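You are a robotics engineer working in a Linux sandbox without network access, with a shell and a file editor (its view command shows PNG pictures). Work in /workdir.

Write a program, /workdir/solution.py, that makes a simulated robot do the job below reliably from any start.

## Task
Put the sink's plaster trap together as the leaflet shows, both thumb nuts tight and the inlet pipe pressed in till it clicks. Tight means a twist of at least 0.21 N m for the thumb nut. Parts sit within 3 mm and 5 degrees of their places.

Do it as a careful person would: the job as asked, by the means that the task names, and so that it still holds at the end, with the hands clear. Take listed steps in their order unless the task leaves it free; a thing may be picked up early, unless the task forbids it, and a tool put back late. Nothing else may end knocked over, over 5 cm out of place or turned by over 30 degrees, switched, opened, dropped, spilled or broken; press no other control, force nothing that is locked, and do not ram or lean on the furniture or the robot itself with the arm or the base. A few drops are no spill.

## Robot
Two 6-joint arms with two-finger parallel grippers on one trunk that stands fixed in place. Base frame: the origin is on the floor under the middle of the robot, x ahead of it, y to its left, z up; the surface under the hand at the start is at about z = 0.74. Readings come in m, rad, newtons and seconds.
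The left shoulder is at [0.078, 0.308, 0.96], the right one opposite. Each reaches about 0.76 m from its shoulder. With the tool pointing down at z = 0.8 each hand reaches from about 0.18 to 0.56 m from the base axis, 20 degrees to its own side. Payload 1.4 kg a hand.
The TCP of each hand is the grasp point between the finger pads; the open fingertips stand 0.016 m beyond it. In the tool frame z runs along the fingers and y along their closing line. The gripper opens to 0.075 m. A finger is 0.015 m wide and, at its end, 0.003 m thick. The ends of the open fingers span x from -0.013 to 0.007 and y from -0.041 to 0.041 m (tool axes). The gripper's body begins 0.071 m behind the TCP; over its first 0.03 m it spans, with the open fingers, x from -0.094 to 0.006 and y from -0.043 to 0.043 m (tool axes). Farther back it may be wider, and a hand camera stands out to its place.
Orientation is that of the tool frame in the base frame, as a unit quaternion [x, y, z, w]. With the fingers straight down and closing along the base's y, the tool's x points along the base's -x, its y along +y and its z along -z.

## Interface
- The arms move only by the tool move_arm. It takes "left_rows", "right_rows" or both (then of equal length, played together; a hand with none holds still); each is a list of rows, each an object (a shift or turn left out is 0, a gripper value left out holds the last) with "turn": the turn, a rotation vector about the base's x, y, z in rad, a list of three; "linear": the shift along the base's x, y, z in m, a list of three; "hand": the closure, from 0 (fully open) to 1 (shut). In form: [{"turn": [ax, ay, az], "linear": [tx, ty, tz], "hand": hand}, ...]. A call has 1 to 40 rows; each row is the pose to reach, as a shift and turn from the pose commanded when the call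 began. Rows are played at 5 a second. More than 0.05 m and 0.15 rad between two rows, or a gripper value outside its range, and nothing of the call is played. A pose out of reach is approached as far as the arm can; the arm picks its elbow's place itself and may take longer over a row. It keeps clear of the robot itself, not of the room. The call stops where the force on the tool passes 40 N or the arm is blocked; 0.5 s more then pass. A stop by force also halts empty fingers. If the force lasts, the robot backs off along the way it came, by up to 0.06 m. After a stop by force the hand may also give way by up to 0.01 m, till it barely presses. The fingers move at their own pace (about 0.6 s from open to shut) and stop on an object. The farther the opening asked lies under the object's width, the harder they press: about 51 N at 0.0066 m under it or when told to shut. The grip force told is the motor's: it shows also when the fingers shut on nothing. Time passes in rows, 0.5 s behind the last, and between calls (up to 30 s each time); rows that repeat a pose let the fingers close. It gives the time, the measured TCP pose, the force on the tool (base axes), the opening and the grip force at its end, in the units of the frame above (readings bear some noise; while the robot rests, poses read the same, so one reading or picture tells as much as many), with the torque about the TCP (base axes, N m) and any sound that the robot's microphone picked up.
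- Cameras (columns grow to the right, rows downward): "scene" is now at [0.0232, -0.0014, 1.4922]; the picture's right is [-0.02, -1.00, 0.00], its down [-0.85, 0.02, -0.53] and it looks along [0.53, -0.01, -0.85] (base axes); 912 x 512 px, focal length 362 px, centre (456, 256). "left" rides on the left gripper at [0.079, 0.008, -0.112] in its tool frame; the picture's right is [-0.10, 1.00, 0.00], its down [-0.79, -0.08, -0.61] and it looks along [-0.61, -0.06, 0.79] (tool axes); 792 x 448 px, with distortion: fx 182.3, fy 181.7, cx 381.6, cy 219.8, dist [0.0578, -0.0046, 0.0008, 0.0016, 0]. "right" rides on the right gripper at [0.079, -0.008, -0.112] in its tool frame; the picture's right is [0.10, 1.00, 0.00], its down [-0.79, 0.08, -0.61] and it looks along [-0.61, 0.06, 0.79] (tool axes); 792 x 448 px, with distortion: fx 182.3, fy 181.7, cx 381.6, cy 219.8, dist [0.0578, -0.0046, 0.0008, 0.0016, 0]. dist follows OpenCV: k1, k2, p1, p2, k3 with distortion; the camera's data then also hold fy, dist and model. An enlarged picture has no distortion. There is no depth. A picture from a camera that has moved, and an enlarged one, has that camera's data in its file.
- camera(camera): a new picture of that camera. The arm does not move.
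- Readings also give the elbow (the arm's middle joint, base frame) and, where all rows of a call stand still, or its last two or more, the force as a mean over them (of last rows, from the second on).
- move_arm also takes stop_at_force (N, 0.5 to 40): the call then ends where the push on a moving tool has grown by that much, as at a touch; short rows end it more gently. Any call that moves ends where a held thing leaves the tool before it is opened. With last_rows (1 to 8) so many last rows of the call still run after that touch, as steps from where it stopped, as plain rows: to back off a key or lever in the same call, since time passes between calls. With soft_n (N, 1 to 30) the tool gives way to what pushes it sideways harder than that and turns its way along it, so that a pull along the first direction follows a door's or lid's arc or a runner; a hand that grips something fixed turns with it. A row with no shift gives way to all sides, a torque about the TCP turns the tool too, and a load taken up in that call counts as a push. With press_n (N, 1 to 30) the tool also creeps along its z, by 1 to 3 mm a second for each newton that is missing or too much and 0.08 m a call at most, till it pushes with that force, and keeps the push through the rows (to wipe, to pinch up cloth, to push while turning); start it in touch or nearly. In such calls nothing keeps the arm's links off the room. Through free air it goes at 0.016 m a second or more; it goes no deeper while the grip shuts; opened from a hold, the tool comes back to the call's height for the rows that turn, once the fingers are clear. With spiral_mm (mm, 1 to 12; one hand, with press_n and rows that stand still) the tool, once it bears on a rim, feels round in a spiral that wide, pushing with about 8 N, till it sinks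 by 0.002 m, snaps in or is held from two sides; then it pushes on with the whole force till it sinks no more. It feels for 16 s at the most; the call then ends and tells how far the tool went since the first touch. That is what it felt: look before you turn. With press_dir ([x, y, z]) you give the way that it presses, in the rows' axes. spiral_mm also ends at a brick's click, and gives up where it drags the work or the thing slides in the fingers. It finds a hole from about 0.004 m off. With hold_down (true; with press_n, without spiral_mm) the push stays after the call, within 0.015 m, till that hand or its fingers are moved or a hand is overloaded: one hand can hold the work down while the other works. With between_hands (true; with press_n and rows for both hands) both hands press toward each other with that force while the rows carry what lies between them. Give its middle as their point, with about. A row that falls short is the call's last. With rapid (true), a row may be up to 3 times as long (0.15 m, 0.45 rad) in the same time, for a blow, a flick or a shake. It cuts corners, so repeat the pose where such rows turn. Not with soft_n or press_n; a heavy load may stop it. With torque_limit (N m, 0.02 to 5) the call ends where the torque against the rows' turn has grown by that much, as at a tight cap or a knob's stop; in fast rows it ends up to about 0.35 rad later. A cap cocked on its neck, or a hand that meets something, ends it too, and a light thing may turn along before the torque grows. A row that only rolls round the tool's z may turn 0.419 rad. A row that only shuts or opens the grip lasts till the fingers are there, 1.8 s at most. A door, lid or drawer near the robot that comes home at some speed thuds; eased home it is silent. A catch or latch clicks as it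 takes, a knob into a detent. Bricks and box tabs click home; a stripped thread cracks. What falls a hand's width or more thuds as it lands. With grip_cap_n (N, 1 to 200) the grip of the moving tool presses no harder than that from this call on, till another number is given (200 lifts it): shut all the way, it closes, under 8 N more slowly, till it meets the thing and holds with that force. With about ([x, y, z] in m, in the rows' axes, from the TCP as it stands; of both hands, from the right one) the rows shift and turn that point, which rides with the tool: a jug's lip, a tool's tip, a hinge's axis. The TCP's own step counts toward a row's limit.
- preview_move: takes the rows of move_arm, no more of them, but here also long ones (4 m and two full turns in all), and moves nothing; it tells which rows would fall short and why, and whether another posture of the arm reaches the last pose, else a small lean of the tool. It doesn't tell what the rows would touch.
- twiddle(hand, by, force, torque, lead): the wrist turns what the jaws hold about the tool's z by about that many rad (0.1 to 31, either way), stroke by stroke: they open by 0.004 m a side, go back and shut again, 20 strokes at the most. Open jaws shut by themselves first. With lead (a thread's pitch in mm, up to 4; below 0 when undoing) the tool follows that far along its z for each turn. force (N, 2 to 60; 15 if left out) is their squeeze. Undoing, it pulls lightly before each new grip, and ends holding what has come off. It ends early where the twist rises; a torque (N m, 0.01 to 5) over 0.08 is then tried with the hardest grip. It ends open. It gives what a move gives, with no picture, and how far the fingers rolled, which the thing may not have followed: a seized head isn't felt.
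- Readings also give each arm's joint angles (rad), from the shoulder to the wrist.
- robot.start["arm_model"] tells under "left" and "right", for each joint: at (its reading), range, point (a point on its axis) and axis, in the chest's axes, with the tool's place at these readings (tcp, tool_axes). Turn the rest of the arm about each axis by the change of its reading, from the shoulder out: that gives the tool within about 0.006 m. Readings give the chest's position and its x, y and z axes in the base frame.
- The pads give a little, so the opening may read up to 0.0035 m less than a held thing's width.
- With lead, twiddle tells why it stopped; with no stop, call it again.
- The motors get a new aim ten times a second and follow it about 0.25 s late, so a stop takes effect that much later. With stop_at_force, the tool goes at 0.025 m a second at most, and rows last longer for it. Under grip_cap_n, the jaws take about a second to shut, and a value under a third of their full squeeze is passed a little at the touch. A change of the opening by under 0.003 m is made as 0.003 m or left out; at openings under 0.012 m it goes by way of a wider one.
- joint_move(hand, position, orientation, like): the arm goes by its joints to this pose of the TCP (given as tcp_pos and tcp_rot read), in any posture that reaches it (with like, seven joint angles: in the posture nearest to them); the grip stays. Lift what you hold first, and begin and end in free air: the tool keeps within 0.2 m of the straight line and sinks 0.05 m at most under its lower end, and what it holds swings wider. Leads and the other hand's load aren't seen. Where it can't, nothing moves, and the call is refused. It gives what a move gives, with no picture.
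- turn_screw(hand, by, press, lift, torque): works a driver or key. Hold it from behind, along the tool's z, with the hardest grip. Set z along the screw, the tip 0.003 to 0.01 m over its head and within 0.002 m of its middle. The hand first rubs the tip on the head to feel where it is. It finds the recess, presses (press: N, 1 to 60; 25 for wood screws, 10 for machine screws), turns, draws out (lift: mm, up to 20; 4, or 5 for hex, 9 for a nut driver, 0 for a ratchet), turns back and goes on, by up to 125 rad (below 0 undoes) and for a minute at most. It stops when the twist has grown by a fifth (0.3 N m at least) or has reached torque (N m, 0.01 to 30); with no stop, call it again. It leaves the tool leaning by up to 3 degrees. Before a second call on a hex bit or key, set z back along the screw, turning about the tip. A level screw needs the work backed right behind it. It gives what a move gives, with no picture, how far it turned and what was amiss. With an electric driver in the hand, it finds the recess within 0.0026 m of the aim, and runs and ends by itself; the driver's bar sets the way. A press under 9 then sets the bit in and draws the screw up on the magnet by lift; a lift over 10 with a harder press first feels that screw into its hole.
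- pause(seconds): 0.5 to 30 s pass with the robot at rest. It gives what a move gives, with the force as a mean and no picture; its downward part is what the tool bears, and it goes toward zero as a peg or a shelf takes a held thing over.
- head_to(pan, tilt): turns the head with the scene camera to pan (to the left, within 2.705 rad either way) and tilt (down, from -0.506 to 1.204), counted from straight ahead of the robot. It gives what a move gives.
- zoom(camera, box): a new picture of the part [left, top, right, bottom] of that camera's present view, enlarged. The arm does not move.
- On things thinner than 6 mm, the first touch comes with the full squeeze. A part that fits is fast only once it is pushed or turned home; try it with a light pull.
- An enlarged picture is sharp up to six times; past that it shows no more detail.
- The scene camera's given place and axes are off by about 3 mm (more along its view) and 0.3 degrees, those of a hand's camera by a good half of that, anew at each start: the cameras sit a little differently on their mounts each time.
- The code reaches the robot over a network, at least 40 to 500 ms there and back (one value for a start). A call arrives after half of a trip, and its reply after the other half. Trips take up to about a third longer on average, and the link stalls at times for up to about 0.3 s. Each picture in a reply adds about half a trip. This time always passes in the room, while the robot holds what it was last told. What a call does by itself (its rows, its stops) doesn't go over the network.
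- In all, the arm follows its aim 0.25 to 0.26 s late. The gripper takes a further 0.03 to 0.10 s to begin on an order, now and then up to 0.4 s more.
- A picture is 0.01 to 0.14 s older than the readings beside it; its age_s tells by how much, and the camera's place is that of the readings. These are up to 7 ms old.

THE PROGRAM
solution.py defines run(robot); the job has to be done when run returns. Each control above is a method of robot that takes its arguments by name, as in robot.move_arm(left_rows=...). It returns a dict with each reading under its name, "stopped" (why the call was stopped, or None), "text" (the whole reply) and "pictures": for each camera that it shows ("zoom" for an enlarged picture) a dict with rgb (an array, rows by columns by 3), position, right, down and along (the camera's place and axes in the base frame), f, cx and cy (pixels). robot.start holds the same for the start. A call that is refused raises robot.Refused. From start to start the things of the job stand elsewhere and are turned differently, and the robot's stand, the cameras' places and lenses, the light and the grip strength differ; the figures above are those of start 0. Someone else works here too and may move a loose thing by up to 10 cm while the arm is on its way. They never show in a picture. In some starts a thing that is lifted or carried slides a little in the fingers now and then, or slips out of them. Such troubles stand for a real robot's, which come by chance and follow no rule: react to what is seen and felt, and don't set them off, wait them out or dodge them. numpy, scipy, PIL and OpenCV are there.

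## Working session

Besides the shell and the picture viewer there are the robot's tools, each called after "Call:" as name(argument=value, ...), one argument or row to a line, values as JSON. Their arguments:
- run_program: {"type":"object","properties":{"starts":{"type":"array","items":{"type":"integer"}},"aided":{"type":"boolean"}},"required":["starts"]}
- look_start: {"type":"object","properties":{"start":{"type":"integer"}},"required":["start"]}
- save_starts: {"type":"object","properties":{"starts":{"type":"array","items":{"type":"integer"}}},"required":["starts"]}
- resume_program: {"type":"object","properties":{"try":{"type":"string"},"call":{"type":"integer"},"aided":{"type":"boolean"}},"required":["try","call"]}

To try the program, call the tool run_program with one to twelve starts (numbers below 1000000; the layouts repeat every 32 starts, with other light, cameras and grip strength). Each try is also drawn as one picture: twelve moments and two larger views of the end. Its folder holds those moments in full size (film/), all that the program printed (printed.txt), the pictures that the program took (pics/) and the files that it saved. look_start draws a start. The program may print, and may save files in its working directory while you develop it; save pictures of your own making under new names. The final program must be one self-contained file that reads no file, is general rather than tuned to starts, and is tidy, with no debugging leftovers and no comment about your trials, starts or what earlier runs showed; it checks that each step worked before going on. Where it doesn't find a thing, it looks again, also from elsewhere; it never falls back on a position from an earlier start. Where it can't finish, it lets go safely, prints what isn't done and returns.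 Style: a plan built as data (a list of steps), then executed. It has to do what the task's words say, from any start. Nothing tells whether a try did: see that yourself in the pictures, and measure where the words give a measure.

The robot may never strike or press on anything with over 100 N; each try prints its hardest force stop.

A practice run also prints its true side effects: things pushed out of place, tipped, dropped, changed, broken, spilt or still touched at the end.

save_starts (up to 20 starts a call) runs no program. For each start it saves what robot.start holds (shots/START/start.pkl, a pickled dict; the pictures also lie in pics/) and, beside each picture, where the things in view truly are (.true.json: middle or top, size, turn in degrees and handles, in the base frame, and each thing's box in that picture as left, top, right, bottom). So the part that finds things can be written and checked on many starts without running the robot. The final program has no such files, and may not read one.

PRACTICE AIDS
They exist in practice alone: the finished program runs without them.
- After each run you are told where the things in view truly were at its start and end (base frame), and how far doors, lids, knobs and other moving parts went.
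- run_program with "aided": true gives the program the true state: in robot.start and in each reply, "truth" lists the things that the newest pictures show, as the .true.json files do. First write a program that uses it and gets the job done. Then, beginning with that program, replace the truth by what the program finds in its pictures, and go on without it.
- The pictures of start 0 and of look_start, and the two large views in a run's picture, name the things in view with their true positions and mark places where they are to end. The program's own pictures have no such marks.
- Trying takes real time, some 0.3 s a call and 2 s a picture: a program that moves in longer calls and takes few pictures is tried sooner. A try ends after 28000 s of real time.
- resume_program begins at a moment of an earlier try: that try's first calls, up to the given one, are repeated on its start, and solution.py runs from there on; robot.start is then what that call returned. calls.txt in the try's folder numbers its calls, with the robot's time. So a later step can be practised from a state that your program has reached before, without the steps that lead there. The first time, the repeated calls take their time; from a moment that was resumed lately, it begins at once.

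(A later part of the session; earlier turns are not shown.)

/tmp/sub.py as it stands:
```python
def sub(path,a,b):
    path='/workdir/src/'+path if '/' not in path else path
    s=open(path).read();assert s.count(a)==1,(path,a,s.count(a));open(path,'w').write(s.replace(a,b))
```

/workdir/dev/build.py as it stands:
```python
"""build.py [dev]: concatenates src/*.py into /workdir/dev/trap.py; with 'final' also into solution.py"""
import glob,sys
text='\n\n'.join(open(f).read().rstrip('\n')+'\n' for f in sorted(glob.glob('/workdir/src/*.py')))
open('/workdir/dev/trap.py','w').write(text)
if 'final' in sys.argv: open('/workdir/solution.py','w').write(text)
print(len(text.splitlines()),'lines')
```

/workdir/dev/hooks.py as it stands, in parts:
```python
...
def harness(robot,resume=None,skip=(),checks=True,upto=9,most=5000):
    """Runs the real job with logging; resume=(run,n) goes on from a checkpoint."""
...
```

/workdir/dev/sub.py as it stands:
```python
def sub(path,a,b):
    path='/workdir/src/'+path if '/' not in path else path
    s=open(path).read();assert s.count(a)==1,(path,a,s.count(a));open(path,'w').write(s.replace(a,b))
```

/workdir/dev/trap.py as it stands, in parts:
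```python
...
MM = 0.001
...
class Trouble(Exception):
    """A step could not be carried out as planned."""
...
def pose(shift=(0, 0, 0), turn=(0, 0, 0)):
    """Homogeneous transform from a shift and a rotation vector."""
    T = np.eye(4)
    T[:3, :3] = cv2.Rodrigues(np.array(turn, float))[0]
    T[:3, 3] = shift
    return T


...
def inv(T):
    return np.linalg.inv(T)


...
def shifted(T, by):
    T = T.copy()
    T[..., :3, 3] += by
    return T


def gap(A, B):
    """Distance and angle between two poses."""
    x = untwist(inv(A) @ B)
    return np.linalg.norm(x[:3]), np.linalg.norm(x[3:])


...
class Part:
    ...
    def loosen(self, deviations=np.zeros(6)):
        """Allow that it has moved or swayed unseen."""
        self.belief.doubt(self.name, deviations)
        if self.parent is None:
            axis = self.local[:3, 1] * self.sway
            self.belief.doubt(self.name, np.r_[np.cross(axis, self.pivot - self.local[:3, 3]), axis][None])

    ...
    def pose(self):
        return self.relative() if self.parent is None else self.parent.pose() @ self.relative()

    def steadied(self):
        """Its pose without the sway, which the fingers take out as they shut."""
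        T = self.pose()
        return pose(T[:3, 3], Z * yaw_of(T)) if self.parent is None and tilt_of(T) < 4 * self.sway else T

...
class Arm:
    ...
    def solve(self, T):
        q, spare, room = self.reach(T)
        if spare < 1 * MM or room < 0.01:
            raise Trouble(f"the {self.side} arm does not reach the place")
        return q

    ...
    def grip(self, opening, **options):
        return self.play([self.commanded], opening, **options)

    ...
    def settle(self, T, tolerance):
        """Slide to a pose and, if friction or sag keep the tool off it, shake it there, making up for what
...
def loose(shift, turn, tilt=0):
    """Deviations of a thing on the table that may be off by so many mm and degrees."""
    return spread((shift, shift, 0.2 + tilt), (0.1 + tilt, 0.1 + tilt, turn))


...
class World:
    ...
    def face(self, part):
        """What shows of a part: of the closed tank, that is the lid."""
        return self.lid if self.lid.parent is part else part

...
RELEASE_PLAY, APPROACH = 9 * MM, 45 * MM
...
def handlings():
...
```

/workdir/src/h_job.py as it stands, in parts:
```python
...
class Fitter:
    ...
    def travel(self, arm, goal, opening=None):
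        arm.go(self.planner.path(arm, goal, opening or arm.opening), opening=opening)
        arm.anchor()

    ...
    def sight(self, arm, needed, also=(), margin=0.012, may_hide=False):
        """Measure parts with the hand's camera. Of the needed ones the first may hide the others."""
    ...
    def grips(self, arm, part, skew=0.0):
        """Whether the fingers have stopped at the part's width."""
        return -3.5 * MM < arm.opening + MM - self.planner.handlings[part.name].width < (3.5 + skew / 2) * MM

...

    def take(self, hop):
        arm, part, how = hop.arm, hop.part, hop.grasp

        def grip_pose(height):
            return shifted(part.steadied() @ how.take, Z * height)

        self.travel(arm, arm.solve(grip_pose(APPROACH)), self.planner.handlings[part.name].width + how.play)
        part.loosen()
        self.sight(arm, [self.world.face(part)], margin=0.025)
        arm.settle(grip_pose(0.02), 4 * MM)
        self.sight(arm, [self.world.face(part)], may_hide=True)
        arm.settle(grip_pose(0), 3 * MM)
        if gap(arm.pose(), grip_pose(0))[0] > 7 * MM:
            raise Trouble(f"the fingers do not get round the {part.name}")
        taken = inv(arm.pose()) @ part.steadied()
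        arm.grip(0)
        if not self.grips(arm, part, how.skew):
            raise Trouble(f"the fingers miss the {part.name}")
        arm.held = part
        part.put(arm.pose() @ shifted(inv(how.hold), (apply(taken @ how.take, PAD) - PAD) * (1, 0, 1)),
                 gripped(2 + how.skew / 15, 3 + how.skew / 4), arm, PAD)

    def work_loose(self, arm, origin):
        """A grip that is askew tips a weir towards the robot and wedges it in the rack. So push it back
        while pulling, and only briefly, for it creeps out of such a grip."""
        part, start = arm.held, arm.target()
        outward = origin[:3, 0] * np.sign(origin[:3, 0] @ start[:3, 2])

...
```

```bash
cd /workdir/dev; rm -rf src_bak_0700; cp -r ../src src_bak_0700; python3 - <<'EOF'
from sub import sub
sub('h_job.py','''    def take(self, hop):
        arm, part, how = hop.arm, hop.part, hop.grasp

        def grip_pose(height):
            return shifted(part.steadied() @ how.take, Z * height)

        self.travel(arm, arm.solve(grip_pose(APPROACH)), self.planner.handlings[part.name].width + how.play)
        part.loosen()
        self.sight(arm, [self.world.face(part)], margin=0.025)
        arm.settle(grip_pose(0.02), 4 * MM)
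        self.sight(arm, [self.world.face(part)], may_hide=True)
        arm.settle(grip_pose(0), 3 * MM)
        if gap(arm.pose(), grip_pose(0))[0] > 7 * MM:
            raise Trouble(f"the fingers do not get round the {part.name}")
        taken = inv(arm.pose()) @ part.steadied()
        arm.grip(0)
        if not self.grips(arm, part, how.skew):
''','''    def take(self, hop):
        """Grip a part. Fingers that are askew stay the farther apart the more they hold of it,
        so if they shut too far, they grip anew and deeper."""
        arm, part, how = hop.arm, hop.part, hop.grasp
        opening = self.planner.handlings[part.name].width + how.play

        def grip_pose(height, deeper=0.0):
            return shifted(part.steadied() @ how.take @ pose(Z * deeper), Z * height)

        self.travel(arm, arm.solve(grip_pose(APPROACH)), opening)
        part.loosen()
        self.sight(arm, [self.world.face(part)], margin=0.025)
        for deeper in (0, 3 * MM, 4 * MM):
            if deeper:
                arm.grip(opening)
                part.loosen(loose(4, 1))
            arm.settle(grip_pose(0.02, deeper), 4 * MM)
            self.sight(arm, [self.world.face(part)], may_hide=True)
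            arm.settle(grip_pose(0, deeper), 3 * MM)
            if gap(arm.pose(), grip_pose(0, deeper))[0] > 7 * MM:
                raise Trouble(f"the fingers do not get round the {part.name}")
            taken = inv(arm.pose()) @ part.steadied()
            arm.grip(0)
            if arm.opening > (0.3 * how.skew - 2.3) * MM:
                break
        if not self.grips(arm, part, how.skew):
''')
EOF
python3 build.py; cat head.py; cat > /tmp/tail.py <<'EOF'
def run(robot): hooks.harness(robot, most=900)
EOF
cat head.py /tmp/tail.py > ../solution.py; cat ov.sh
```

```text
2253 lines
import os;os.environ['OMP_NUM_THREADS']='1'
import sys; sys.path.insert(0,'/workdir/dev')
from trap import *
import rec,hooks,time,traceback
#!/bin/bash
# ov.sh run: troubles per start
for d in /workdir/runs/$1*; do echo -n "${d##*/}: hops $(grep -c '^HOP' $d/log.txt) done $(grep -c ^Done $d/log.txt) "; awk '{if(match($0,/#[0-9]+/)) n=substr($0,RSTART,RLENGTH)} /^Trying again/{sub(/Trying again: (the )?/,""); if($0!=p) printf "| %s %s ",n,$0; p=$0} /^HOP/{p=""} /Error|Refused/{print} /^FINAL/&&/False/{print}' $d/log.txt; echo; done
```

Call:
run_program(
  starts=[320,321,323,324,325,327,328,329,330,331,332,333],
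  aided=true,
)

```text
start 320: the program ran to its end; ended at 1178 s after 578 calls; force stops 0; side effects: none; picture: runs/046_start320/film.png
truly, at the start (base frame, m): trap tank middle [0.561, -0.047, 0.792], turned -87.0 degrees; tall blue weir middle [0.5, 0.15, 0.784], turned -90.0 degrees; middle yellow weir middle [0.5, 0.11, 0.779], turned -90.0 degrees; low green weir middle [0.5, 0.19, 0.774], turned -90.0 degrees; strainer basket middle [0.476, -0.218, 0.778], turned -163.0 degrees; trap lid middle [0.382, -0.042, 0.753], turned -91.0 degrees; thumb nut middle [0.394, -0.247, 0.748], turned -44.0 degrees; thumb nut middle [0.404, -0.185, 0.748], turned -117.0 degrees; inlet pipe middle [0.588, -0.231, 0.759], turned 141.0 degrees; yellow pot middle [0.4, 0.352, 0.754], turned -78.0 degrees; plaster tablet middle [0.485, 0.348, 0.75], turned -4.0 degrees
truly, at the end (base frame, m): trap tank middle [0.321, -0.036, 0.792], turned -90.0 degrees; tall blue weir middle [0.32, 0.005, 0.782], turned -90.0 degrees; middle yellow weir middle [0.321, -0.036, 0.777], turned -90.0 degrees; low green weir middle [0.321, -0.077, 0.772], turned -90.0 degrees; strainer basket middle [0.32, 0.039, 0.782], turned 4.0 degrees; trap lid middle [0.322, -0.022, 0.837], turned -90.0 degrees; thumb nut middle [0.257, -0.023, 0.837], turned -44.0 degrees; thumb nut middle [0.385, -0.022, 0.837], turned -99.0 degrees; inlet pipe middle [0.322, 0.04, 0.858], turned 134.0 degrees; brown mailer right front ear middle [0.338, 0.499, 0.741], turned to -0.0 degrees (shut 90.0, open 0.0); brown mailer front wall middle [0.336, 0.62, 0.741], turned to 0.0 degrees (shut 90.0, open 0.0); brown mailer right wall top middle [0.411, 0.462, 0.741], turned to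 0.0 degrees (shut 90.0, open 0.0); yellow pot middle [0.4, 0.352, 0.754], turned -78.0 degrees; brown mailer right inner wall middle [0.411, 0.434, 0.741], turned to 0.0 degrees (shut 90.0, open 0.0); brown mailer right outer wall middle [0.411, 0.491, 0.741], turned to -0.0 degrees (shut 90.0, open 0.0); brown mailer middle [0.411, 0.62, 0.741], turned -90.0 degrees
truly, parts that move: brown mailer right front ear turns from 90 (shut) to 0 (open) degrees: -0 at the start, -0 to -0 on the way, -0 at the end; brown mailer right wall top turns from 90 (shut) to 0 (open) degrees: 0 at the start, 0 to 0 on the way, 0 at the end; brown mailer right inner wall turns from 90 (shut) to 0 (open) degrees: 0 at the start, 0 to 0 on the way, 0 at the end; brown mailer front wall turns from 90 (shut) to 0 (open) degrees: 0 at the start, 0 to 0 on the way, 0 at the end; brown mailer right outer wall turns from 90 (shut) to 0 (open) degrees: -0 at the start, -0 to -0 on the way, -0 at the end; brown mailer right back ear turns from 90 (shut) to 0 (open) degrees: 0 at the start, 0 to 0 on the way, 0 at the end; brown mailer right lid wing turns from 90 (shut) to 0 (open) degrees: 0 at the start, 0 to 0 on the way, 0 at the end

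start 321: the program ran to its end; ended at 1158 s after 572 calls; force stops 0; side effects: none; picture: runs/046_start321/film.png
truly, at the start (base frame, m): trap tank middle [0.559, -0.057, 0.792], turned -89.0 degrees; tall blue weir middle [0.5, 0.15, 0.784], turned -90.0 degrees; middle yellow weir middle [0.5, 0.11, 0.779], turned -90.0 degrees; low green weir middle [0.5, 0.19, 0.774], turned -90.0 degrees; strainer basket middle [0.543, -0.284, 0.778], turned 108.0 degrees; trap lid middle [0.381, -0.044, 0.753], turned -92.0 degrees; thumb nut middle [0.509, -0.204, 0.748], turned 101.0 degrees; thumb nut middle [0.312, -0.212, 0.748], turned 162.0 degrees; inlet pipe middle [0.631, -0.254, 0.759], turned 103.0 degrees; brown mailer right front ear middle [0.338, 0.499, 0.741], turned to -0.0 degrees (shut 90.0, open 0.0); yellow pot middle [0.4, 0.352, 0.754], turned -78.0 degrees; brown mailer right inner wall middle [0.411, 0.434, 0.741], turned to 0.0 degrees (shut 90.0, open 0.0); brown mailer right wall top middle [0.411, 0.462, 0.741], turned to 0.0 degrees (shut 90.0, open 0.0); brown mailer right outer wall middle [0.411, 0.491, 0.741], turned to -0.0 degrees (shut 90.0, open 0.0); plaster tablet middle [0.485, 0.348, 0.75], turned -4.0 degrees; brown mailer front wall middle [0.337, 0.62, 0.741], turned to 0.0 degrees (shut 90.0, open 0.0)
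truly, at the end (base frame, m): trap tank middle [0.388, -0.059, 0.792], turned -146.0 degrees; tall blue weir middle [0.422, -0.036, 0.782], turned -146.0 degrees; middle yellow weir middle [0.388, -0.06, 0.777], turned -146.0 degrees; low green weir middle [0.354, -0.082, 0.772], turned -146.0 degrees; strainer basket middle [0.451, -0.018, 0.782], turned 90.0 degrees; trap lid middle [0.399, -0.052, 0.837], turned -147.0 degrees; thumb nut middle [0.435, -0.105, 0.837], turned 149.0 degrees; thumb nut middle [0.364, 0.002, 0.837], turned 5.0 degrees; inlet pipe middle [0.451, -0.018, 0.858], turned -10.0 degrees; brown mailer right front ear middle [0.338, 0.499, 0.741], turned to -0.0 degrees (shut 90.0, open 0.0); brown mailer front wall middle [0.337, 0.62, 0.741], turned to 0.0 degrees (shut 90.0, open 0.0); yellow pot middle [0.4, 0.352, 0.754], turned -78.0 degrees; brown mailer right wall top middle [0.411, 0.462, 0.741], turned to 0.0 degrees (shut 90.0, open 0.0); brown mailer right inner wall middle [0.411, 0.434, 0.741], turned to 0.0 degrees (shut 90.0, open 0.0); brown mailer right outer wall middle [0.411, 0.491, 0.741], turned to -0.0 degrees (shut 90.0, open 0.0); brown mailer middle [0.411, 0.62, 0.741], turned -90.0 degrees
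truly, parts that move: brown mailer right front ear turns from 90 (shut) to 0 (open) degrees: -0 at the start, -0 to -0 on the way, -0 at the end; brown mailer right inner wall turns from 90 (shut) to 0 (open) degrees: 0 at the start, 0 to 0 on the way, 0 at the end; brown mailer right wall top turns from 90 (shut) to 0 (open) degrees: 0 at the start, 0 to 0 on the way, 0 at the end; brown mailer right outer wall turns from 90 (shut) to 0 (open) degrees: -0 at the start, -0 to -0 on the way, -0 at the end; brown mailer front wall turns from 90 (shut) to 0 (open) degrees: 0 at the start, 0 to 0 on the way, 0 at the end; brown mailer right back ear turns from 90 (shut) to 0 (open) degrees: 0 at the start, 0 to 0 on the way, 0 at the end; brown mailer right lid wing turns from 90 (shut) to 0 (open) degrees: 0 at the start, 0 to 0 on the way, 0 at the end

start 323: the program ran to its end; ended at 1467 s after 671 calls; force stops 0; side effects: none; picture: runs/046_start323/film.png
truly, at the start (base frame, m): trap tank middle [0.626, -0.049, 0.792], turned -87.0 degrees; tall blue weir middle [0.55, 0.15, 0.784], turned -90.0 degrees; middle yellow weir middle [0.55, 0.11, 0.779], turned -90.0 degrees; low green weir middle [0.55, 0.19, 0.774], turned -90.0 degrees; strainer basket middle [0.458, -0.274, 0.778], turned 108.0 degrees; trap lid middle [0.437, -0.061, 0.753], turned -85.0 degrees; thumb nut middle [0.389, -0.266, 0.748], turned -100.0 degrees; thumb nut middle [0.537, -0.273, 0.748], turned 83.0 degrees; inlet pipe middle [0.634, -0.262, 0.759], turned -37.0 degrees; brown mailer right front ear middle [0.388, 0.499, 0.741], turned to -0.0 degrees (shut 90.0, open 0.0); yellow pot middle [0.45, 0.352, 0.754], turned -78.0 degrees; brown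 mailer right inner wall middle [0.461, 0.434, 0.741], turned to 0.0 degrees (shut 90.0, open 0.0); brown mailer right wall top middle [0.461, 0.462, 0.741], turned to 0.0 degrees (shut 90.0, open 0.0); brown mailer right outer wall middle [0.461, 0.491, 0.741], turned to -0.0 degrees (shut 90.0, open 0.0); brown mailer front wall middle [0.387, 0.62, 0.741], turned to 0.0 degrees (shut 90.0, open 0.0); plaster tablet middle [0.535, 0.348, 0.75], turned -4.0 degrees
truly, at the end (base frame, m): trap tank middle [0.403, -0.022, 0.792], turned -85.0 degrees; tall blue weir middle [0.399, 0.019, 0.782], turned -85.0 degrees; middle yellow weir middle [0.403, -0.022, 0.777], turned -85.0 degrees; low green weir middle [0.406, -0.063, 0.772], turned -85.0 degrees; strainer basket middle [0.397, 0.053, 0.782], turned -173.0 degrees; trap lid middle [0.403, -0.008, 0.837], turned -85.0 degrees; thumb nut middle [0.338, -0.015, 0.837], turned -36.0 degrees; thumb nut middle [0.465, -0.003, 0.837], turned -89.0 degrees; inlet pipe middle [0.397, 0.053, 0.858], turned -55.0 degrees; brown mailer right front ear middle [0.388, 0.499, 0.741], turned to -0.0 degrees (shut 90.0, open 0.0); brown mailer front wall middle [0.387, 0.62, 0.741], turned to 0.0 degrees (shut 90.0, open 0.0); yellow pot middle [0.45, 0.352, 0.754], turned -78.0 degrees; brown mailer right wall top middle [0.461, 0.462, 0.741], turned to 0.0 degrees (shut 90.0, open 0.0); brown mailer right inner wall middle [0.461, 0.434, 0.741], turned to 0.0 degrees (shut 90.0, open 0.0); brown mailer right outer wall middle [0.461, 0.491, 0.741], turned to -0.0 degrees (shut 90.0, open 0.0); brown mailer middle [0.461, 0.62, 0.741], turned -90.0 degrees
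truly, parts that move: brown mailer right front ear turns from 90 (shut) to 0 (open) degrees: -0 at the start, -0 to -0 on the way, -0 at the end; brown mailer right inner wall turns from 90 (shut) to 0 (open) degrees: 0 at the start, 0 to 0 on the way, 0 at the end; brown mailer right wall top turns from 90 (shut) to 0 (open) degrees: 0 at the start, 0 to 0 on the way, 0 at the end; brown mailer right outer wall turns from 90 (shut) to 0 (open) degrees: -0 at the start, -0 to -0 on the way, -0 at the end; brown mailer front wall turns from 90 (shut) to 0 (open) degrees: 0 at the start, 0 to 0 on the way, 0 at the end; brown mailer right back ear turns from 90 (shut) to 0 (open) degrees: 0 at the start, 0 to 0 on the way, 0 at the end; brown mailer right lid wing turns from 90 (shut) to 0 (open) degrees: 0 at the start, 0 to 0 on the way, 0 at the end

start 324: the program ran to its end; ended at 1193 s after 570 calls; force stops 0; side effects: none; picture: runs/046_start324/film.png
truly, at the start (base frame, m): trap tank middle [0.578, -0.05, 0.792], turned -93.0 degrees; tall blue weir middle [0.5, 0.15, 0.784], turned -90.0 degrees; middle yellow weir middle [0.5, 0.11, 0.779], turned -90.0 degrees; low green weir middle [0.5, 0.19, 0.774], turned -90.0 degrees; strainer basket middle [0.495, -0.245, 0.778], turned 68.0 degrees; trap lid middle [0.387, -0.053, 0.753], turned -93.0 degrees; thumb nut middle [0.308, -0.245, 0.748], turned -61.0 degrees; thumb nut middle [0.385, -0.215, 0.748], turned -137.0 degrees; inlet pipe middle [0.658, -0.279, 0.759], turned -152.0 degrees; brown mailer right front ear middle [0.338, 0.499, 0.741], turned to -0.0 degrees (shut 90.0, open 0.0); yellow pot middle [0.4, 0.352, 0.754], turned -78.0 degrees; brown mailer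 right inner wall middle [0.411, 0.434, 0.741], turned to 0.0 degrees (shut 90.0, open 0.0); brown mailer right wall top middle [0.411, 0.462, 0.741], turned to 0.0 degrees (shut 90.0, open 0.0); brown mailer right outer wall middle [0.411, 0.491, 0.741], turned to -0.0 degrees (shut 90.0, open 0.0); plaster tablet middle [0.485, 0.348, 0.75], turned -4.0 degrees; brown mailer right back ear middle [0.484, 0.499, 0.741], turned to 0.0 degrees (shut 90.0, open 0.0)
truly, at the end (base frame, m): trap tank middle [0.381, -0.074, 0.792], turned -160.0 degrees; tall blue weir middle [0.419, -0.06, 0.782], turned -160.0 degrees; middle yellow weir middle [0.381, -0.074, 0.777], turned -160.0 degrees; low green weir middle [0.342, -0.088, 0.772], turned -160.0 degrees; strainer basket middle [0.452, -0.048, 0.782], turned 72.0 degrees; trap lid middle [0.393, -0.07, 0.837], turned -160.0 degrees; thumb nut middle [0.372, -0.009, 0.837], turned 69.0 degrees; thumb nut middle [0.415, -0.13, 0.837], turned -114.0 degrees; inlet pipe middle [0.452, -0.049, 0.858], turned 80.0 degrees; brown mailer right front ear middle [0.338, 0.499, 0.741], turned to -0.0 degrees (shut 90.0, open 0.0); brown mailer front wall middle [0.337, 0.62, 0.741], turned to 0.0 degrees (shut 90.0, open 0.0); yellow pot middle [0.4, 0.352, 0.754], turned -78.0 degrees; brown mailer right wall top middle [0.411, 0.462, 0.741], turned to 0.0 degrees (shut 90.0, open 0.0); brown mailer right inner wall middle [0.411, 0.434, 0.741], turned to 0.0 degrees (shut 90.0, open 0.0); brown mailer right outer wall middle [0.411, 0.491, 0.741], turned to -0.0 degrees (shut 90.0, open 0.0); brown mailer middle [0.411, 0.62, 0.741], turned -90.0 degrees
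truly, parts that move: brown mailer right front ear turns from 90 (shut) to 0 (open) degrees: -0 at the start, -0 to -0 on the way, -0 at the end; brown mailer right inner wall turns from 90 (shut) to 0 (open) degrees: 0 at the start, 0 to 0 on the way, 0 at the end; brown mailer right wall top turns from 90 (shut) to 0 (open) degrees: 0 at the start, 0 to 0 on the way, 0 at the end; brown mailer right outer wall turns from 90 (shut) to 0 (open) degrees: -0 at the start, -0 to -0 on the way, -0 at the end; brown mailer right back ear turns from 90 (shut) to 0 (open) degrees: 0 at the start, 0 to 0 on the way, 0 at the end; brown mailer front wall turns from 90 (shut) to 0 (open) degrees: 0 at the start, 0 to 0 on the way, 0 at the end; brown mailer right lid wing turns from 90 (shut) to 0 (open) degrees: 0 at the start, 0 to 0 on the way, 0 at the end

start 325: the program ran to its end; ended at 1078 s after 543 calls; force stops 0; side effects: none; picture: runs/046_start325/film.png
truly, at the start (base frame, m): trap tank middle [0.539, -0.048, 0.792], turned -89.0 degrees; tall blue weir middle [0.45, 0.15, 0.784], turned -90.0 degrees; middle yellow weir middle [0.45, 0.11, 0.779], turned -90.0 degrees; low green weir middle [0.45, 0.19, 0.774], turned -90.0 degrees; strainer basket middle [0.515, -0.216, 0.778], turned -150.0 degrees; trap lid middle [0.306, -0.051, 0.753], turned -111.0 degrees; thumb nut middle [0.321, -0.223, 0.748], turned -131.0 degrees; inlet pipe middle [0.408, -0.239, 0.759], turned 89.0 degrees; yellow pot middle [0.35, 0.352, 0.754], turned -78.0 degrees; plaster tablet middle [0.435, 0.348, 0.75], turned -4.0 degrees
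truly, at the end (base frame, m): trap tank middle [0.333, -0.051, 0.792], turned -152.0 degrees; tall blue weir middle [0.37, -0.032, 0.782], turned -152.0 degrees; middle yellow weir middle [0.334, -0.051, 0.777], turned -152.0 degrees; low green weir middle [0.297, -0.07, 0.772], turned -152.0 degrees; strainer basket middle [0.4, -0.016, 0.782], turned -136.0 degrees; trap lid middle [0.345, -0.044, 0.837], turned -152.0 degrees; thumb nut middle [0.375, -0.101, 0.837], turned -65.0 degrees; thumb nut middle [0.315, 0.012, 0.837], turned 4.0 degrees; inlet pipe middle [0.4, -0.015, 0.858], turned 54.0 degrees; brown mailer right front ear middle [0.288, 0.499, 0.741], turned to -0.0 degrees (shut 90.0, open 0.0); brown mailer right wall top middle [0.361, 0.462, 0.741], turned to 0.0 degrees (shut 90.0, open 0.0); yellow pot middle [0.35, 0.352, 0.754], turned -78.0 degrees; brown mailer right inner wall middle [0.361, 0.434, 0.741], turned to 0.0 degrees (shut 90.0, open 0.0); brown mailer right outer wall middle [0.361, 0.491, 0.741], turned to -0.0 degrees (shut 90.0, open 0.0); brown mailer front wall middle [0.287, 0.62, 0.741], turned to 0.0 degrees (shut 90.0, open 0.0); brown mailer middle [0.361, 0.62, 0.741], turned -90.0 degrees
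truly, parts that move: brown mailer right front ear turns from 90 (shut) to 0 (open) degrees: -0 at the start, -0 to -0 on the way, -0 at the end; brown mailer right inner wall turns from 90 (shut) to 0 (open) degrees: 0 at the start, 0 to 0 on the way, 0 at the end; brown mailer right wall top turns from 90 (shut) to 0 (open) degrees: 0 at the start, 0 to 0 on the way, 0 at the end; brown mailer right outer wall turns from 90 (shut) to 0 (open) degrees: -0 at the start, -0 to -0 on the way, -0 at the end; brown mailer front wall turns from 90 (shut) to 0 (open) degrees: 0 at the start, 0 to 0 on the way, 0 at the end; brown mailer right back ear turns from 90 (shut) to 0 (open) degrees: 0 at the start, 0 to 0 on the way, 0 at the end; brown mailer right lid wing turns from 90 (shut) to 0 (open) degrees: 0 at the start, 0 to 0 on the way, 0 at the end

start 327: the program ran to its end; ended at 1200 s after 689 calls; force stops 0; side effects: trap tank on the floor; trap weir1 on the floor; trap weir2 on the floor; trap basket on the floor; picture: runs/046_start327/film.png
truly, at the start (base frame, m): trap tank middle [0.627, 0.002, 0.792], turned -90.0 degrees; tall blue weir middle [0.55, 0.2, 0.784], turned -90.0 degrees; middle yellow weir middle [0.55, 0.16, 0.779], turned -90.0 degrees; low green weir middle [0.55, 0.24, 0.774], turned -90.0 degrees; strainer basket middle [0.489, -0.133, 0.778], turned 160.0 degrees; trap lid middle [0.429, -0.001, 0.753], turned -180.0 degrees; thumb nut middle [0.588, -0.195, 0.748], turned -24.0 degrees; thumb nut middle [0.694, -0.196, 0.748], turned 144.0 degrees; inlet pipe middle [0.379, -0.187, 0.759], turned 180.0 degrees; yellow pot middle [0.45, 0.402, 0.754], turned -78.0 degrees; brown mailer right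 front ear middle [0.388, 0.549, 0.741], turned to -0.0 degrees (shut 90.0, open 0.0); brown mailer right inner wall middle [0.461, 0.484, 0.741], turned to 0.0 degrees (shut 90.0, open 0.0); brown mailer right wall top middle [0.461, 0.512, 0.741], turned to 0.0 degrees (shut 90.0, open 0.0); brown mailer right outer wall middle [0.461, 0.541, 0.741], turned to -0.0 degrees (shut 90.0, open 0.0); plaster tablet middle [0.535, 0.398, 0.75], turned -4.0 degrees; brown mailer front wall middle [0.386, 0.67, 0.741], turned to 0.0 degrees (shut 90.0, open 0.0)
truly, at the end (base frame, m): trap tank middle [0.278, 0.178, 0.052], turned 110.0 degrees; middle yellow weir middle [0.278, 0.178, 0.037], turned 110.0 degrees; strainer basket middle [0.302, 0.107, 0.042], turned -45.0 degrees; trap lid middle [0.281, 0.166, 0.097], turned 109.0 degrees; thumb nut middle [0.342, 0.187, 0.097], turned -28.0 degrees; thumb nut middle [0.694, -0.196, 0.748], turned 144.0 degrees; inlet pipe middle [0.379, -0.187, 0.759], turned 180.0 degrees; brown mailer right front ear middle [0.388, 0.549, 0.741], turned to -0.0 degrees (shut 90.0, open 0.0); yellow pot middle [0.45, 0.402, 0.754], turned -78.0 degrees; brown mailer right inner wall middle [0.461, 0.484, 0.741], turned to 0.0 degrees (shut 90.0, open 0.0); brown mailer right wall top middle [0.461, 0.512, 0.741], turned to 0.0 degrees (shut 90.0, open 0.0); brown mailer right outer wall middle [0.461, 0.541, 0.741], turned to -0.0 degrees (shut 90.0, open 0.0); brown mailer front wall middle [0.386, 0.67, 0.741], turned to 0.0 degrees (shut 90.0, open 0.0); brown mailer middle [0.461, 0.67, 0.741], turned -90.0 degrees; plaster tablet middle [0.535, 0.398, 0.75], turned -4.0 degrees; brown mailer right back ear middle [0.534, 0.549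, 0.741], turned to 0.0 degrees (shut 90.0, open 0.0)
truly, parts that move: brown mailer right front ear turns from 90 (shut) to 0 (open) degrees: -0 at the start, -0 to -0 on the way, -0 at the end; brown mailer right inner wall turns from 90 (shut) to 0 (open) degrees: 0 at the start, 0 to 0 on the way, 0 at the end; brown mailer right wall top turns from 90 (shut) to 0 (open) degrees: 0 at the start, 0 to 0 on the way, 0 at the end; brown mailer right outer wall turns from 90 (shut) to 0 (open) degrees: -0 at the start, -0 to -0 on the way, -0 at the end; brown mailer front wall turns from 90 (shut) to 0 (open) degrees: 0 at the start, 0 to 0 on the way, 0 at the end; brown mailer right back ear turns from 90 (shut) to 0 (open) degrees: 0 at the start, 0 to 0 on the way, 0 at the end; brown mailer right lid wing turns from 90 (shut) to 0 (open) degrees: 0 at the start, 0 to 0 on the way, 0 at the end

start 328: the program ran to its end; ended at 1317 s after 617 calls; force stops 0; side effects: none; picture: runs/046_start328/film.png
truly, at the start (base frame, m): trap tank middle [0.619, 0.018, 0.792], turned -96.0 degrees; tall blue weir middle [0.55, 0.25, 0.784], turned -90.0 degrees; middle yellow weir middle [0.55, 0.21, 0.779], turned -90.0 degrees; low green weir middle [0.55, 0.29, 0.774], turned -90.0 degrees; strainer basket middle [0.482, -0.105, 0.778], turned -57.0 degrees; trap lid middle [0.428, 0.054, 0.753], turned -86.0 degrees; thumb nut middle [0.533, -0.171, 0.748], turned 4.0 degrees; thumb nut middle [0.69, -0.155, 0.748], turned -94.0 degrees; inlet pipe middle [0.601, -0.154, 0.759], turned 131.0 degrees; yellow pot middle [0.45, 0.452, 0.754], turned -78.0 degrees
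truly, at the end (base frame, m): trap tank middle [0.417, 0.195, 0.792], turned -69.0 degrees; tall blue weir middle [0.401, 0.233, 0.782], turned -69.0 degrees; middle yellow weir middle [0.416, 0.194, 0.777], turned -69.0 degrees; low green weir middle [0.43, 0.156, 0.772], turned -69.0 degrees; strainer basket middle [0.389, 0.266, 0.782], turned -111.0 degrees; trap lid middle [0.411, 0.207, 0.837], turned -69.0 degrees; thumb nut middle [0.352, 0.184, 0.837], turned -180.0 degrees; thumb nut middle [0.472, 0.23, 0.837], turned 11.0 degrees; inlet pipe middle [0.39, 0.265, 0.858], turned -57.0 degrees; brown mailer right front ear middle [0.388, 0.599, 0.741], turned to -0.0 degrees (shut 90.0, open 0.0); yellow pot middle [0.45, 0.452, 0.754], turned -78.0 degrees; brown mailer right inner wall middle [0.461, 0.534, 0.741], turned to 0.0 degrees (shut 90.0, open 0.0); brown mailer right wall top middle [0.461, 0.562, 0.741], turned to 0.0 degrees (shut 90.0, open 0.0); brown mailer right outer wall middle [0.461, 0.591, 0.741], turned to -0.0 degrees (shut 90.0, open 0.0); brown mailer front wall middle [0.386, 0.72, 0.741], turned to 0.0 degrees (shut 90.0, open 0.0)
truly, parts that move: brown mailer right front ear turns from 90 (shut) to 0 (open) degrees: -0 at the start, -0 to -0 on the way, -0 at the end; brown mailer right inner wall turns from 90 (shut) to 0 (open) degrees: 0 at the start, 0 to 0 on the way, 0 at the end; brown mailer right wall top turns from 90 (shut) to 0 (open) degrees: 0 at the start, 0 to 0 on the way, 0 at the end; brown mailer right outer wall turns from 90 (shut) to 0 (open) degrees: -0 at the start, -0 to -0 on the way, -0 at the end; brown mailer front wall turns from 90 (shut) to 0 (open) degrees: 0 at the start, 0 to 0 on the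 way, 0 at the end; brown mailer right back ear turns from 90 (shut) to 0 (open) degrees: 0 at the start, 0 to 0 on the way, 0 at the end; brown mailer right lid wing turns from 90 (shut) to 0 (open) degrees: 0 at the start, 0 to 0 on the way, 0 at the end

start 329: the program ran to its end; ended at 1441 s after 554 calls; force stops 0; side effects: none; picture: runs/046_start329/film.png
truly, at the start (base frame, m): trap tank middle [0.53, -0.057, 0.792], turned -86.0 degrees; tall blue weir middle [0.45, 0.15, 0.784], turned -90.0 degrees; middle yellow weir middle [0.45, 0.11, 0.779], turned -90.0 degrees; low green weir middle [0.45, 0.19, 0.774], turned -90.0 degrees; strainer basket middle [0.482, -0.238, 0.778], turned -173.0 degrees; trap lid middle [0.329, -0.079, 0.753], turned -85.0 degrees; thumb nut middle [0.244, -0.243, 0.748], turned 122.0 degrees; thumb nut middle [0.619, -0.224, 0.748], turned 93.0 degrees; inlet pipe middle [0.343, -0.231, 0.759], turned -163.0 degrees; yellow pot middle [0.35, 0.352, 0.754], turned -78.0 degrees; plaster tablet middle [0.435, 0.348, 0.75], turned -4.0 degrees
truly, at the end (base frame, m): trap tank middle [0.329, -0.04, 0.792], turned -147.0 degrees; tall blue weir middle [0.364, -0.018, 0.782], turned -146.0 degrees; middle yellow weir middle [0.329, -0.04, 0.777], turned -146.0 degrees; low green weir middle [0.295, -0.063, 0.772], turned -147.0 degrees; strainer basket middle [0.392, 0.001, 0.782], turned -171.0 degrees; trap lid middle [0.34, -0.034, 0.837], turned -147.0 degrees; thumb nut middle [0.305, 0.021, 0.837], turned -101.0 degrees; thumb nut middle [0.375, -0.086, 0.837], turned -153.0 degrees; inlet pipe middle [0.392, 0.001, 0.858], turned -87.0 degrees; brown mailer right front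 ear middle [0.288, 0.499, 0.741], turned to -0.0 degrees (shut 90.0, open 0.0); brown mailer right wall top middle [0.361, 0.462, 0.741], turned to 0.0 degrees (shut 90.0, open 0.0); yellow pot middle [0.35, 0.352, 0.754], turned -78.0 degrees; brown mailer right inner wall middle [0.361, 0.434, 0.741], turned to 0.0 degrees (shut 90.0, open 0.0); brown mailer right outer wall middle [0.361, 0.491, 0.741], turned to -0.0 degrees (shut 90.0, open 0.0); brown mailer front wall middle [0.287, 0.62, 0.741], turned to 0.0 degrees (shut 90.0, open 0.0); brown mailer middle [0.361, 0.62, 0.741], turned -90.0 degrees
truly, parts that move: brown mailer right front ear turns from 90 (shut) to 0 (open) degrees: -0 at the start, -0 to -0 on the way, -0 at the end; brown mailer right wall top turns from 90 (shut) to 0 (open) degrees: 0 at the start, 0 to 0 on the way, 0 at the end; brown mailer right inner wall turns from 90 (shut) to 0 (open) degrees: 0 at the start, 0 to 0 on the way, 0 at the end; brown mailer right outer wall turns from 90 (shut) to 0 (open) degrees: -0 at the start, -0 to -0 on the way, -0 at the end; brown mailer front wall turns from 90 (shut) to 0 (open) degrees: 0 at the start, 0 to 0 on the way, 0 at the end; brown mailer right lid wing turns from 90 (shut) to 0 (open) degrees: 0 at the start, 0 to 0 on the way, 0 at the end; brown mailer right back ear turns from 90 (shut) to 0 (open) degrees: 0 at the start, 0 to 0 on the way, 0 at the end

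start 330: the program ran to its end; ended at 994 s after 542 calls; force stops 0; side effects: trap pipe on the floor; picture: runs/046_start330/film.png
truly, at the start (base frame, m): trap tank middle [0.574, -0.05, 0.792], turned -91.0 degrees; tall blue weir middle [0.5, 0.2, 0.784], turned -90.0 degrees; middle yellow weir middle [0.5, 0.16, 0.779], turned -90.0 degrees; low green weir middle [0.5, 0.24, 0.774], turned -90.0 degrees; strainer basket middle [0.586, -0.232, 0.778], turned 60.0 degrees; trap lid middle [0.367, -0.018, 0.753], turned -90.0 degrees; thumb nut middle [0.303, -0.191, 0.748], turned 66.0 degrees; thumb nut middle [0.432, -0.152, 0.748], turned 80.0 degrees; inlet pipe middle [0.359, -0.214, 0.759], turned 91.0 degrees; yellow pot middle [0.4, 0.402, 0.754], turned -78.0 degrees; brown mailer right inner wall middle [0.411, 0.484, 0.741], turned to 0.0 degrees (shut 90.0, open 0.0); brown mailer right front ear middle [0.338, 0.549, 0.741], turned to -0.0 degrees (shut 90.0, open 0.0); brown mailer right wall top middle [0.411, 0.512, 0.741], turned to 0.0 degrees (shut 90.0, open 0.0); brown mailer right outer wall middle [0.411, 0.541, 0.741], turned to -0.0 degrees (shut 90.0, open 0.0); plaster tablet middle [0.485, 0.398, 0.75], turned -4.0 degrees; brown mailer right back ear middle [0.484, 0.549, 0.741], turned to 0.0 degrees (shut 90.0, open 0.0)
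truly, at the end (base frame, m): trap tank middle [0.466, -0.156, 0.806], turned 47.0 degrees; tall blue weir middle [0.431, -0.18, 0.802], turned 47.0 degrees; middle yellow weir middle [0.456, -0.147, 0.8], turned 46.0 degrees; strainer basket middle [0.409, -0.208, 0.799], turned -134.0 degrees; trap lid middle [0.488, -0.196, 0.819], turned 47.0 degrees; thumb nut middle [0.325, -0.001, 0.748], turned 67.0 degrees; thumb nut middle [0.473, -0.182, 0.881], turned 14.0 degrees; inlet pipe middle [0.134, -0.24, 0.029], turned 15.0 degrees; brown mailer right front ear middle [0.338, 0.549, 0.741], turned to -0.0 degrees (shut 90.0, open 0.0); yellow pot middle [0.4, 0.402, 0.754], turned -78.0 degrees; brown mailer right inner wall middle [0.411, 0.484, 0.741], turned to 0.0 degrees (shut 90.0, open 0.0); brown mailer right wall top middle [0.411, 0.512, 0.741], turned to 0.0 degrees (shut 90.0, open 0.0); brown mailer right outer wall middle [0.411, 0.541, 0.741], turned to -0.0 degrees (shut 90.0, open 0.0); brown mailer front wall middle [0.337, 0.67, 0.741], turned to 0.0 degrees (shut 90.0, open 0.0); plaster tablet middle [0.485, 0.398, 0.75], turned -4.0 degrees; brown mailer middle [0.411, 0.67, 0.741], turned -90.0 degrees
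truly, parts that move: brown mailer right inner wall turns from 90 (shut) to 0 (open) degrees: 0 at the start, 0 to 0 on the way, 0 at the end; brown mailer right front ear turns from 90 (shut) to 0 (open) degrees: -0 at the start, -0 to -0 on the way, -0 at the end; brown mailer right wall top turns from 90 (shut) to 0 (open) degrees: 0 at the start, 0 to 0 on the way, 0 at the end; brown mailer right outer wall turns from 90 (shut) to 0 (open) degrees: -0 at the start, -0 to -0 on the way, -0 at the end; brown mailer right back ear turns from 90 (shut) to 0 (open) degrees: 0 at the start, 0 to 0 on the way, 0 at the end; brown mailer front wall turns from 90 (shut) to 0 (open) degrees: 0 at the start, 0 to 0 on the way, 0 at the end; brown mailer right lid wing turns from 90 (shut) to 0 (open) degrees: 0 at the start, 0 to 0 on the way, 0 at the end

start 331: the program ran to its end; ended at 1392 s after 621 calls; force stops 0; side effects: none; picture: runs/046_start331/film.png
truly, at the start (base frame, m): trap tank middle [0.463, -0.069, 0.792], turned -175.0 degrees; tall blue weir middle [0.7, 0.0, 0.784], turned 180.0 degrees; middle yellow weir middle [0.66, 0.0, 0.779], turned 180.0 degrees; low green weir middle [0.74, 0.0, 0.774], turned 180.0 degrees; strainer basket middle [0.343, 0.077, 0.778], turned 94.0 degrees; trap lid middle [0.727, 0.158, 0.753], turned -179.0 degrees; thumb nut middle [0.306, 0.166, 0.748], turned 8.0 degrees; thumb nut middle [0.307, -0.013, 0.748], turned -90.0 degrees; inlet pipe middle [0.444, 0.086, 0.759], turned -105.0 degrees; trap leaflet middle [0.521, -0.313, 0.873], turned -179.0 degrees
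truly, at the end (base frame, m): trap tank middle [0.38, -0.102, 0.792], turned -139.0 degrees; tall blue weir middle [0.412, -0.076, 0.782], turned 41.0 degrees; middle yellow weir middle [0.381, -0.102, 0.777], turned -139.0 degrees; low green weir middle [0.35, -0.129, 0.772], turned 41.0 degrees; strainer basket middle [0.437, -0.054, 0.782], turned 51.0 degrees; trap lid middle [0.391, -0.092, 0.837], turned -140.0 degrees; thumb nut middle [0.432, -0.142, 0.837], turned -95.0 degrees; thumb nut middle [0.349, -0.045, 0.837], turned -103.0 degrees; inlet pipe middle [0.438, -0.052, 0.858], turned -45.0 degrees; trap leaflet middle [0.521, -0.313, 0.873], turned -179.0 degrees
truly, parts that move: brown mailer right inner wall turns from 90 (shut) to 0 (open) degrees: 0 at the start, 0 to 0 on the way, 0 at the end; brown mailer right outer wall turns from 90 (shut) to 0 (open) degrees: -0 at the start, -0 to -0 on the way, -0 at the end; brown mailer right back ear turns from 90 (shut) to 0 (open) degrees: 0 at the start, 0 to 0 on the way, 0 at the end; brown mailer right front ear turns from 90 (shut) to 0 (open) degrees: -0 at the start, -0 to -0 on the way, -0 at the end; brown mailer right lid wing turns from 90 (shut) to 0 (open) degrees: 0 at the start, 0 to 0 on the way, 0 at the end; brown mailer right wall top turns from 90 (shut) to 0 (open) degrees: 0 at the start, 0 to 0 on the way, 0 at the end

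start 332: the program ran to its end; ended at 1276 s after 558 calls; force stops 0; side effects: none; picture: runs/046_start332/film.png
truly, at the start (base frame, m): trap tank middle [0.523, -0.058, 0.792], turned -91.0 degrees; tall blue weir middle [0.45, 0.15, 0.784], turned -90.0 degrees; middle yellow weir middle [0.45, 0.11, 0.779], turned -90.0 degrees; low green weir middle [0.45, 0.19, 0.774], turned -90.0 degrees; strainer basket middle [0.57, -0.272, 0.778], turned -106.0 degrees; trap lid middle [0.338, -0.045, 0.753], turned -90.0 degrees; thumb nut middle [0.327, -0.205, 0.748], turned 15.0 degrees; thumb nut middle [0.366, -0.303, 0.748], turned -118.0 degrees; inlet pipe middle [0.444, -0.267, 0.759], turned 109.0 degrees; yellow pot middle [0.35, 0.352, 0.754], turned -78.0 degrees; plaster tablet middle [0.435, 0.348, 0.75], turned -4.0 degrees
truly, at the end (base frame, m): trap tank middle [0.33, -0.041, 0.792], turned -123.0 degrees; tall blue weir middle [0.353, -0.006, 0.782], turned -124.0 degrees; middle yellow weir middle [0.33, -0.041, 0.777], turned -124.0 degrees; low green weir middle [0.307, -0.075, 0.772], turned -124.0 degrees; strainer basket middle [0.372, 0.022, 0.782], turned -63.0 degrees; trap lid middle [0.338, -0.03, 0.837], turned -123.0 degrees; thumb nut middle [0.284, 0.005, 0.837], turned 175.0 degrees; thumb nut middle [0.391, -0.065, 0.837], turned -29.0 degrees; inlet pipe middle [0.372, 0.022, 0.858], turned -153.0 degrees; brown mailer right front ear middle [0.288, 0.499, 0.741], turned to -0.0 degrees (shut 90.0, open 0.0); brown mailer right wall top middle [0.361, 0.462, 0.741], turned to 0.0 degrees (shut 90.0, open 0.0); brown mailer right outer wall middle [0.361, 0.491, 0.741], turned to -0.0 degrees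 (shut 90.0, open 0.0); brown mailer right inner wall middle [0.361, 0.434, 0.741], turned to 0.0 degrees (shut 90.0, open 0.0); yellow pot middle [0.35, 0.352, 0.754], turned -78.0 degrees; brown mailer front wall middle [0.287, 0.62, 0.741], turned to 0.0 degrees (shut 90.0, open 0.0); brown mailer middle [0.361, 0.62, 0.741], turned -90.0 degrees
truly, parts that move: brown mailer right front ear turns from 90 (shut) to 0 (open) degrees: -0 at the start, -0 to -0 on the way, -0 at the end; brown mailer right wall top turns from 90 (shut) to 0 (open) degrees: 0 at the start, 0 to 0 on the way, 0 at the end; brown mailer right inner wall turns from 90 (shut) to 0 (open) degrees: 0 at the start, 0 to 0 on the way, 0 at the end; brown mailer right outer wall turns from 90 (shut) to 0 (open) degrees: -0 at the start, -0 to -0 on the way, -0 at the end; brown mailer front wall turns from 90 (shut) to 0 (open) degrees: 0 at the start, 0 to 0 on the way, 0 at the end; brown mailer right back ear turns from 90 (shut) to 0 (open) degrees: 0 at the start, 0 to 0 on the way, 0 at the end; brown mailer right lid wing turns from 90 (shut) to 0 (open) degrees: 0 at the start, 0 to 0 on the way, 0 at the end

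start 333: the program ran to its end; ended at 1168 s after 560 calls; force stops 0; side effects: none; picture: runs/046_start333/film.png
truly, at the start (base frame, m): trap tank middle [0.576, -0.117, 0.792], turned -89.0 degrees; tall blue weir middle [0.5, 0.1, 0.784], turned -90.0 degrees; middle yellow weir middle [0.5, 0.06, 0.779], turned -90.0 degrees; low green weir middle [0.5, 0.14, 0.774], turned -90.0 degrees; strainer basket middle [0.446, -0.265, 0.778], turned 23.0 degrees; trap lid middle [0.372, -0.072, 0.753], turned 104.0 degrees; thumb nut middle [0.376, -0.278, 0.748], turned 55.0 degrees; thumb nut middle [0.534, -0.328, 0.748], turned 59.0 degrees; inlet pipe middle [0.653, -0.274, 0.759], turned 15.0 degrees; brown mailer right front ear middle [0.338, 0.449, 0.741], turned to -0.0 degrees (shut 90.0, open 0.0); yellow pot middle [0.4, 0.302, 0.754], turned -78.0 degrees; brown mailer right inner wall middle [0.411, 0.384, 0.741], turned to 0.0 degrees (shut 90.0, open 0.0); brown mailer right wall top middle [0.411, 0.412, 0.741], turned to 0.0 degrees (shut 90.0, open 0.0); brown mailer right outer wall middle [0.411, 0.441, 0.741], turned to -0.0 degrees (shut 90.0, open 0.0); brown mailer front wall middle [0.337, 0.57, 0.741], turned to 0.0 degrees (shut 90.0, open 0.0); brown mailer right back ear middle [0.484, 0.449, 0.741], turned to 0.0 degrees (shut 90.0, open 0.0)
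truly, at the end (base frame, m): trap tank middle [0.381, -0.078, 0.792], turned -157.0 degrees; tall blue weir middle [0.419, -0.061, 0.782], turned -157.0 degrees; middle yellow weir middle [0.381, -0.078, 0.777], turned -157.0 degrees; low green weir middle [0.343, -0.095, 0.772], turned -157.0 degrees; strainer basket middle [0.45, -0.048, 0.782], turned 38.0 degrees; trap lid middle [0.393, -0.074, 0.837], turned -157.0 degrees; thumb nut middle [0.368, -0.014, 0.837], turned 138.0 degrees; thumb nut middle [0.418, -0.132, 0.837], turned 16.0 degrees; inlet pipe middle [0.45, -0.049, 0.858], turned -67.0 degrees; brown mailer right front ear middle [0.338, 0.449, 0.741], turned to -0.0 degrees (shut 90.0, open 0.0); brown mailer front wall middle [0.337, 0.57, 0.741], turned to 0.0 degrees (shut 90.0, open 0.0); brown mailer right outer wall middle [0.411, 0.441, 0.741], turned to -0.0 degrees (shut 90.0, open 0.0); brown mailer right wall top middle [0.411, 0.412, 0.741], turned to 0.0 degrees (shut 90.0, open 0.0); brown mailer right inner wall middle [0.411, 0.384, 0.741], turned to 0.0 degrees (shut 90.0, open 0.0); brown mailer middle [0.411, 0.57, 0.741], turned -90.0 degrees; yellow pot middle [0.4, 0.302, 0.754], turned -78.0 degrees
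truly, parts that move: brown mailer right front ear turns from 90 (shut) to 0 (open) degrees: -0 at the start, -0 to -0 on the way, -0 at the end; brown mailer right inner wall turns from 90 (shut) to 0 (open) degrees: 0 at the start, 0 to 0 on the way, 0 at the end; brown mailer right wall top turns from 90 (shut) to 0 (open) degrees: 0 at the start, 0 to 0 on the way, 0 at the end; brown mailer right outer wall turns from 90 (shut) to 0 (open) degrees: -0 at the start, -0 to -0 on the way, -0 at the end; brown mailer front wall turns from 90 (shut) to 0 (open) degrees: 0 at the start, 0 to 0 on the way, 0 at the end; brown mailer right back ear turns from 90 (shut) to 0 (open) degrees: 0 at the start, 0 to 0 on the way, 0 at the end; brown mailer right lid wing turns from 90 (shut) to 0 (open) degrees: 0 at the start, 0 to 0 on the way, 0 at the end
```

```bash
cd /workdir; dev/ov.sh 046 | cut -c1-420
```

```text
046_start320: hops 13 done 8 | #131 fingers miss the basket. 
046_start321: hops 13 done 8 | #128 basket is not where it was. 
046_start323: hops 17 done 8 | #42 left arm has stopped short of its aim. | #601 pipe does not go in. | #630 pipe does not go in. 
046_start324: hops 12 done 8 
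046_start325: hops 11 done 8 
046_start327: hops 12 done 5 | #392 lid is not where it was. | #437 lid is not where it was. | #473 there is no way to bring the second nut to its place. | #621 there is no way to bring the first nut to its place. 
046_start328: hops 16 done 8 | #38 lid is not where it was. 
046_start329: hops 13 done 8 | #144 lid is not where it was. 
046_start330: hops 9 done 6 | #358 lid is not where it was. | #391 there is no way to bring the first nut to its place. 
046_start331: hops 14 done 8 | #95 left arm does not reach the place. 
046_start332: hops 11 done 8 
046_start333: hops 11 done 8 
```

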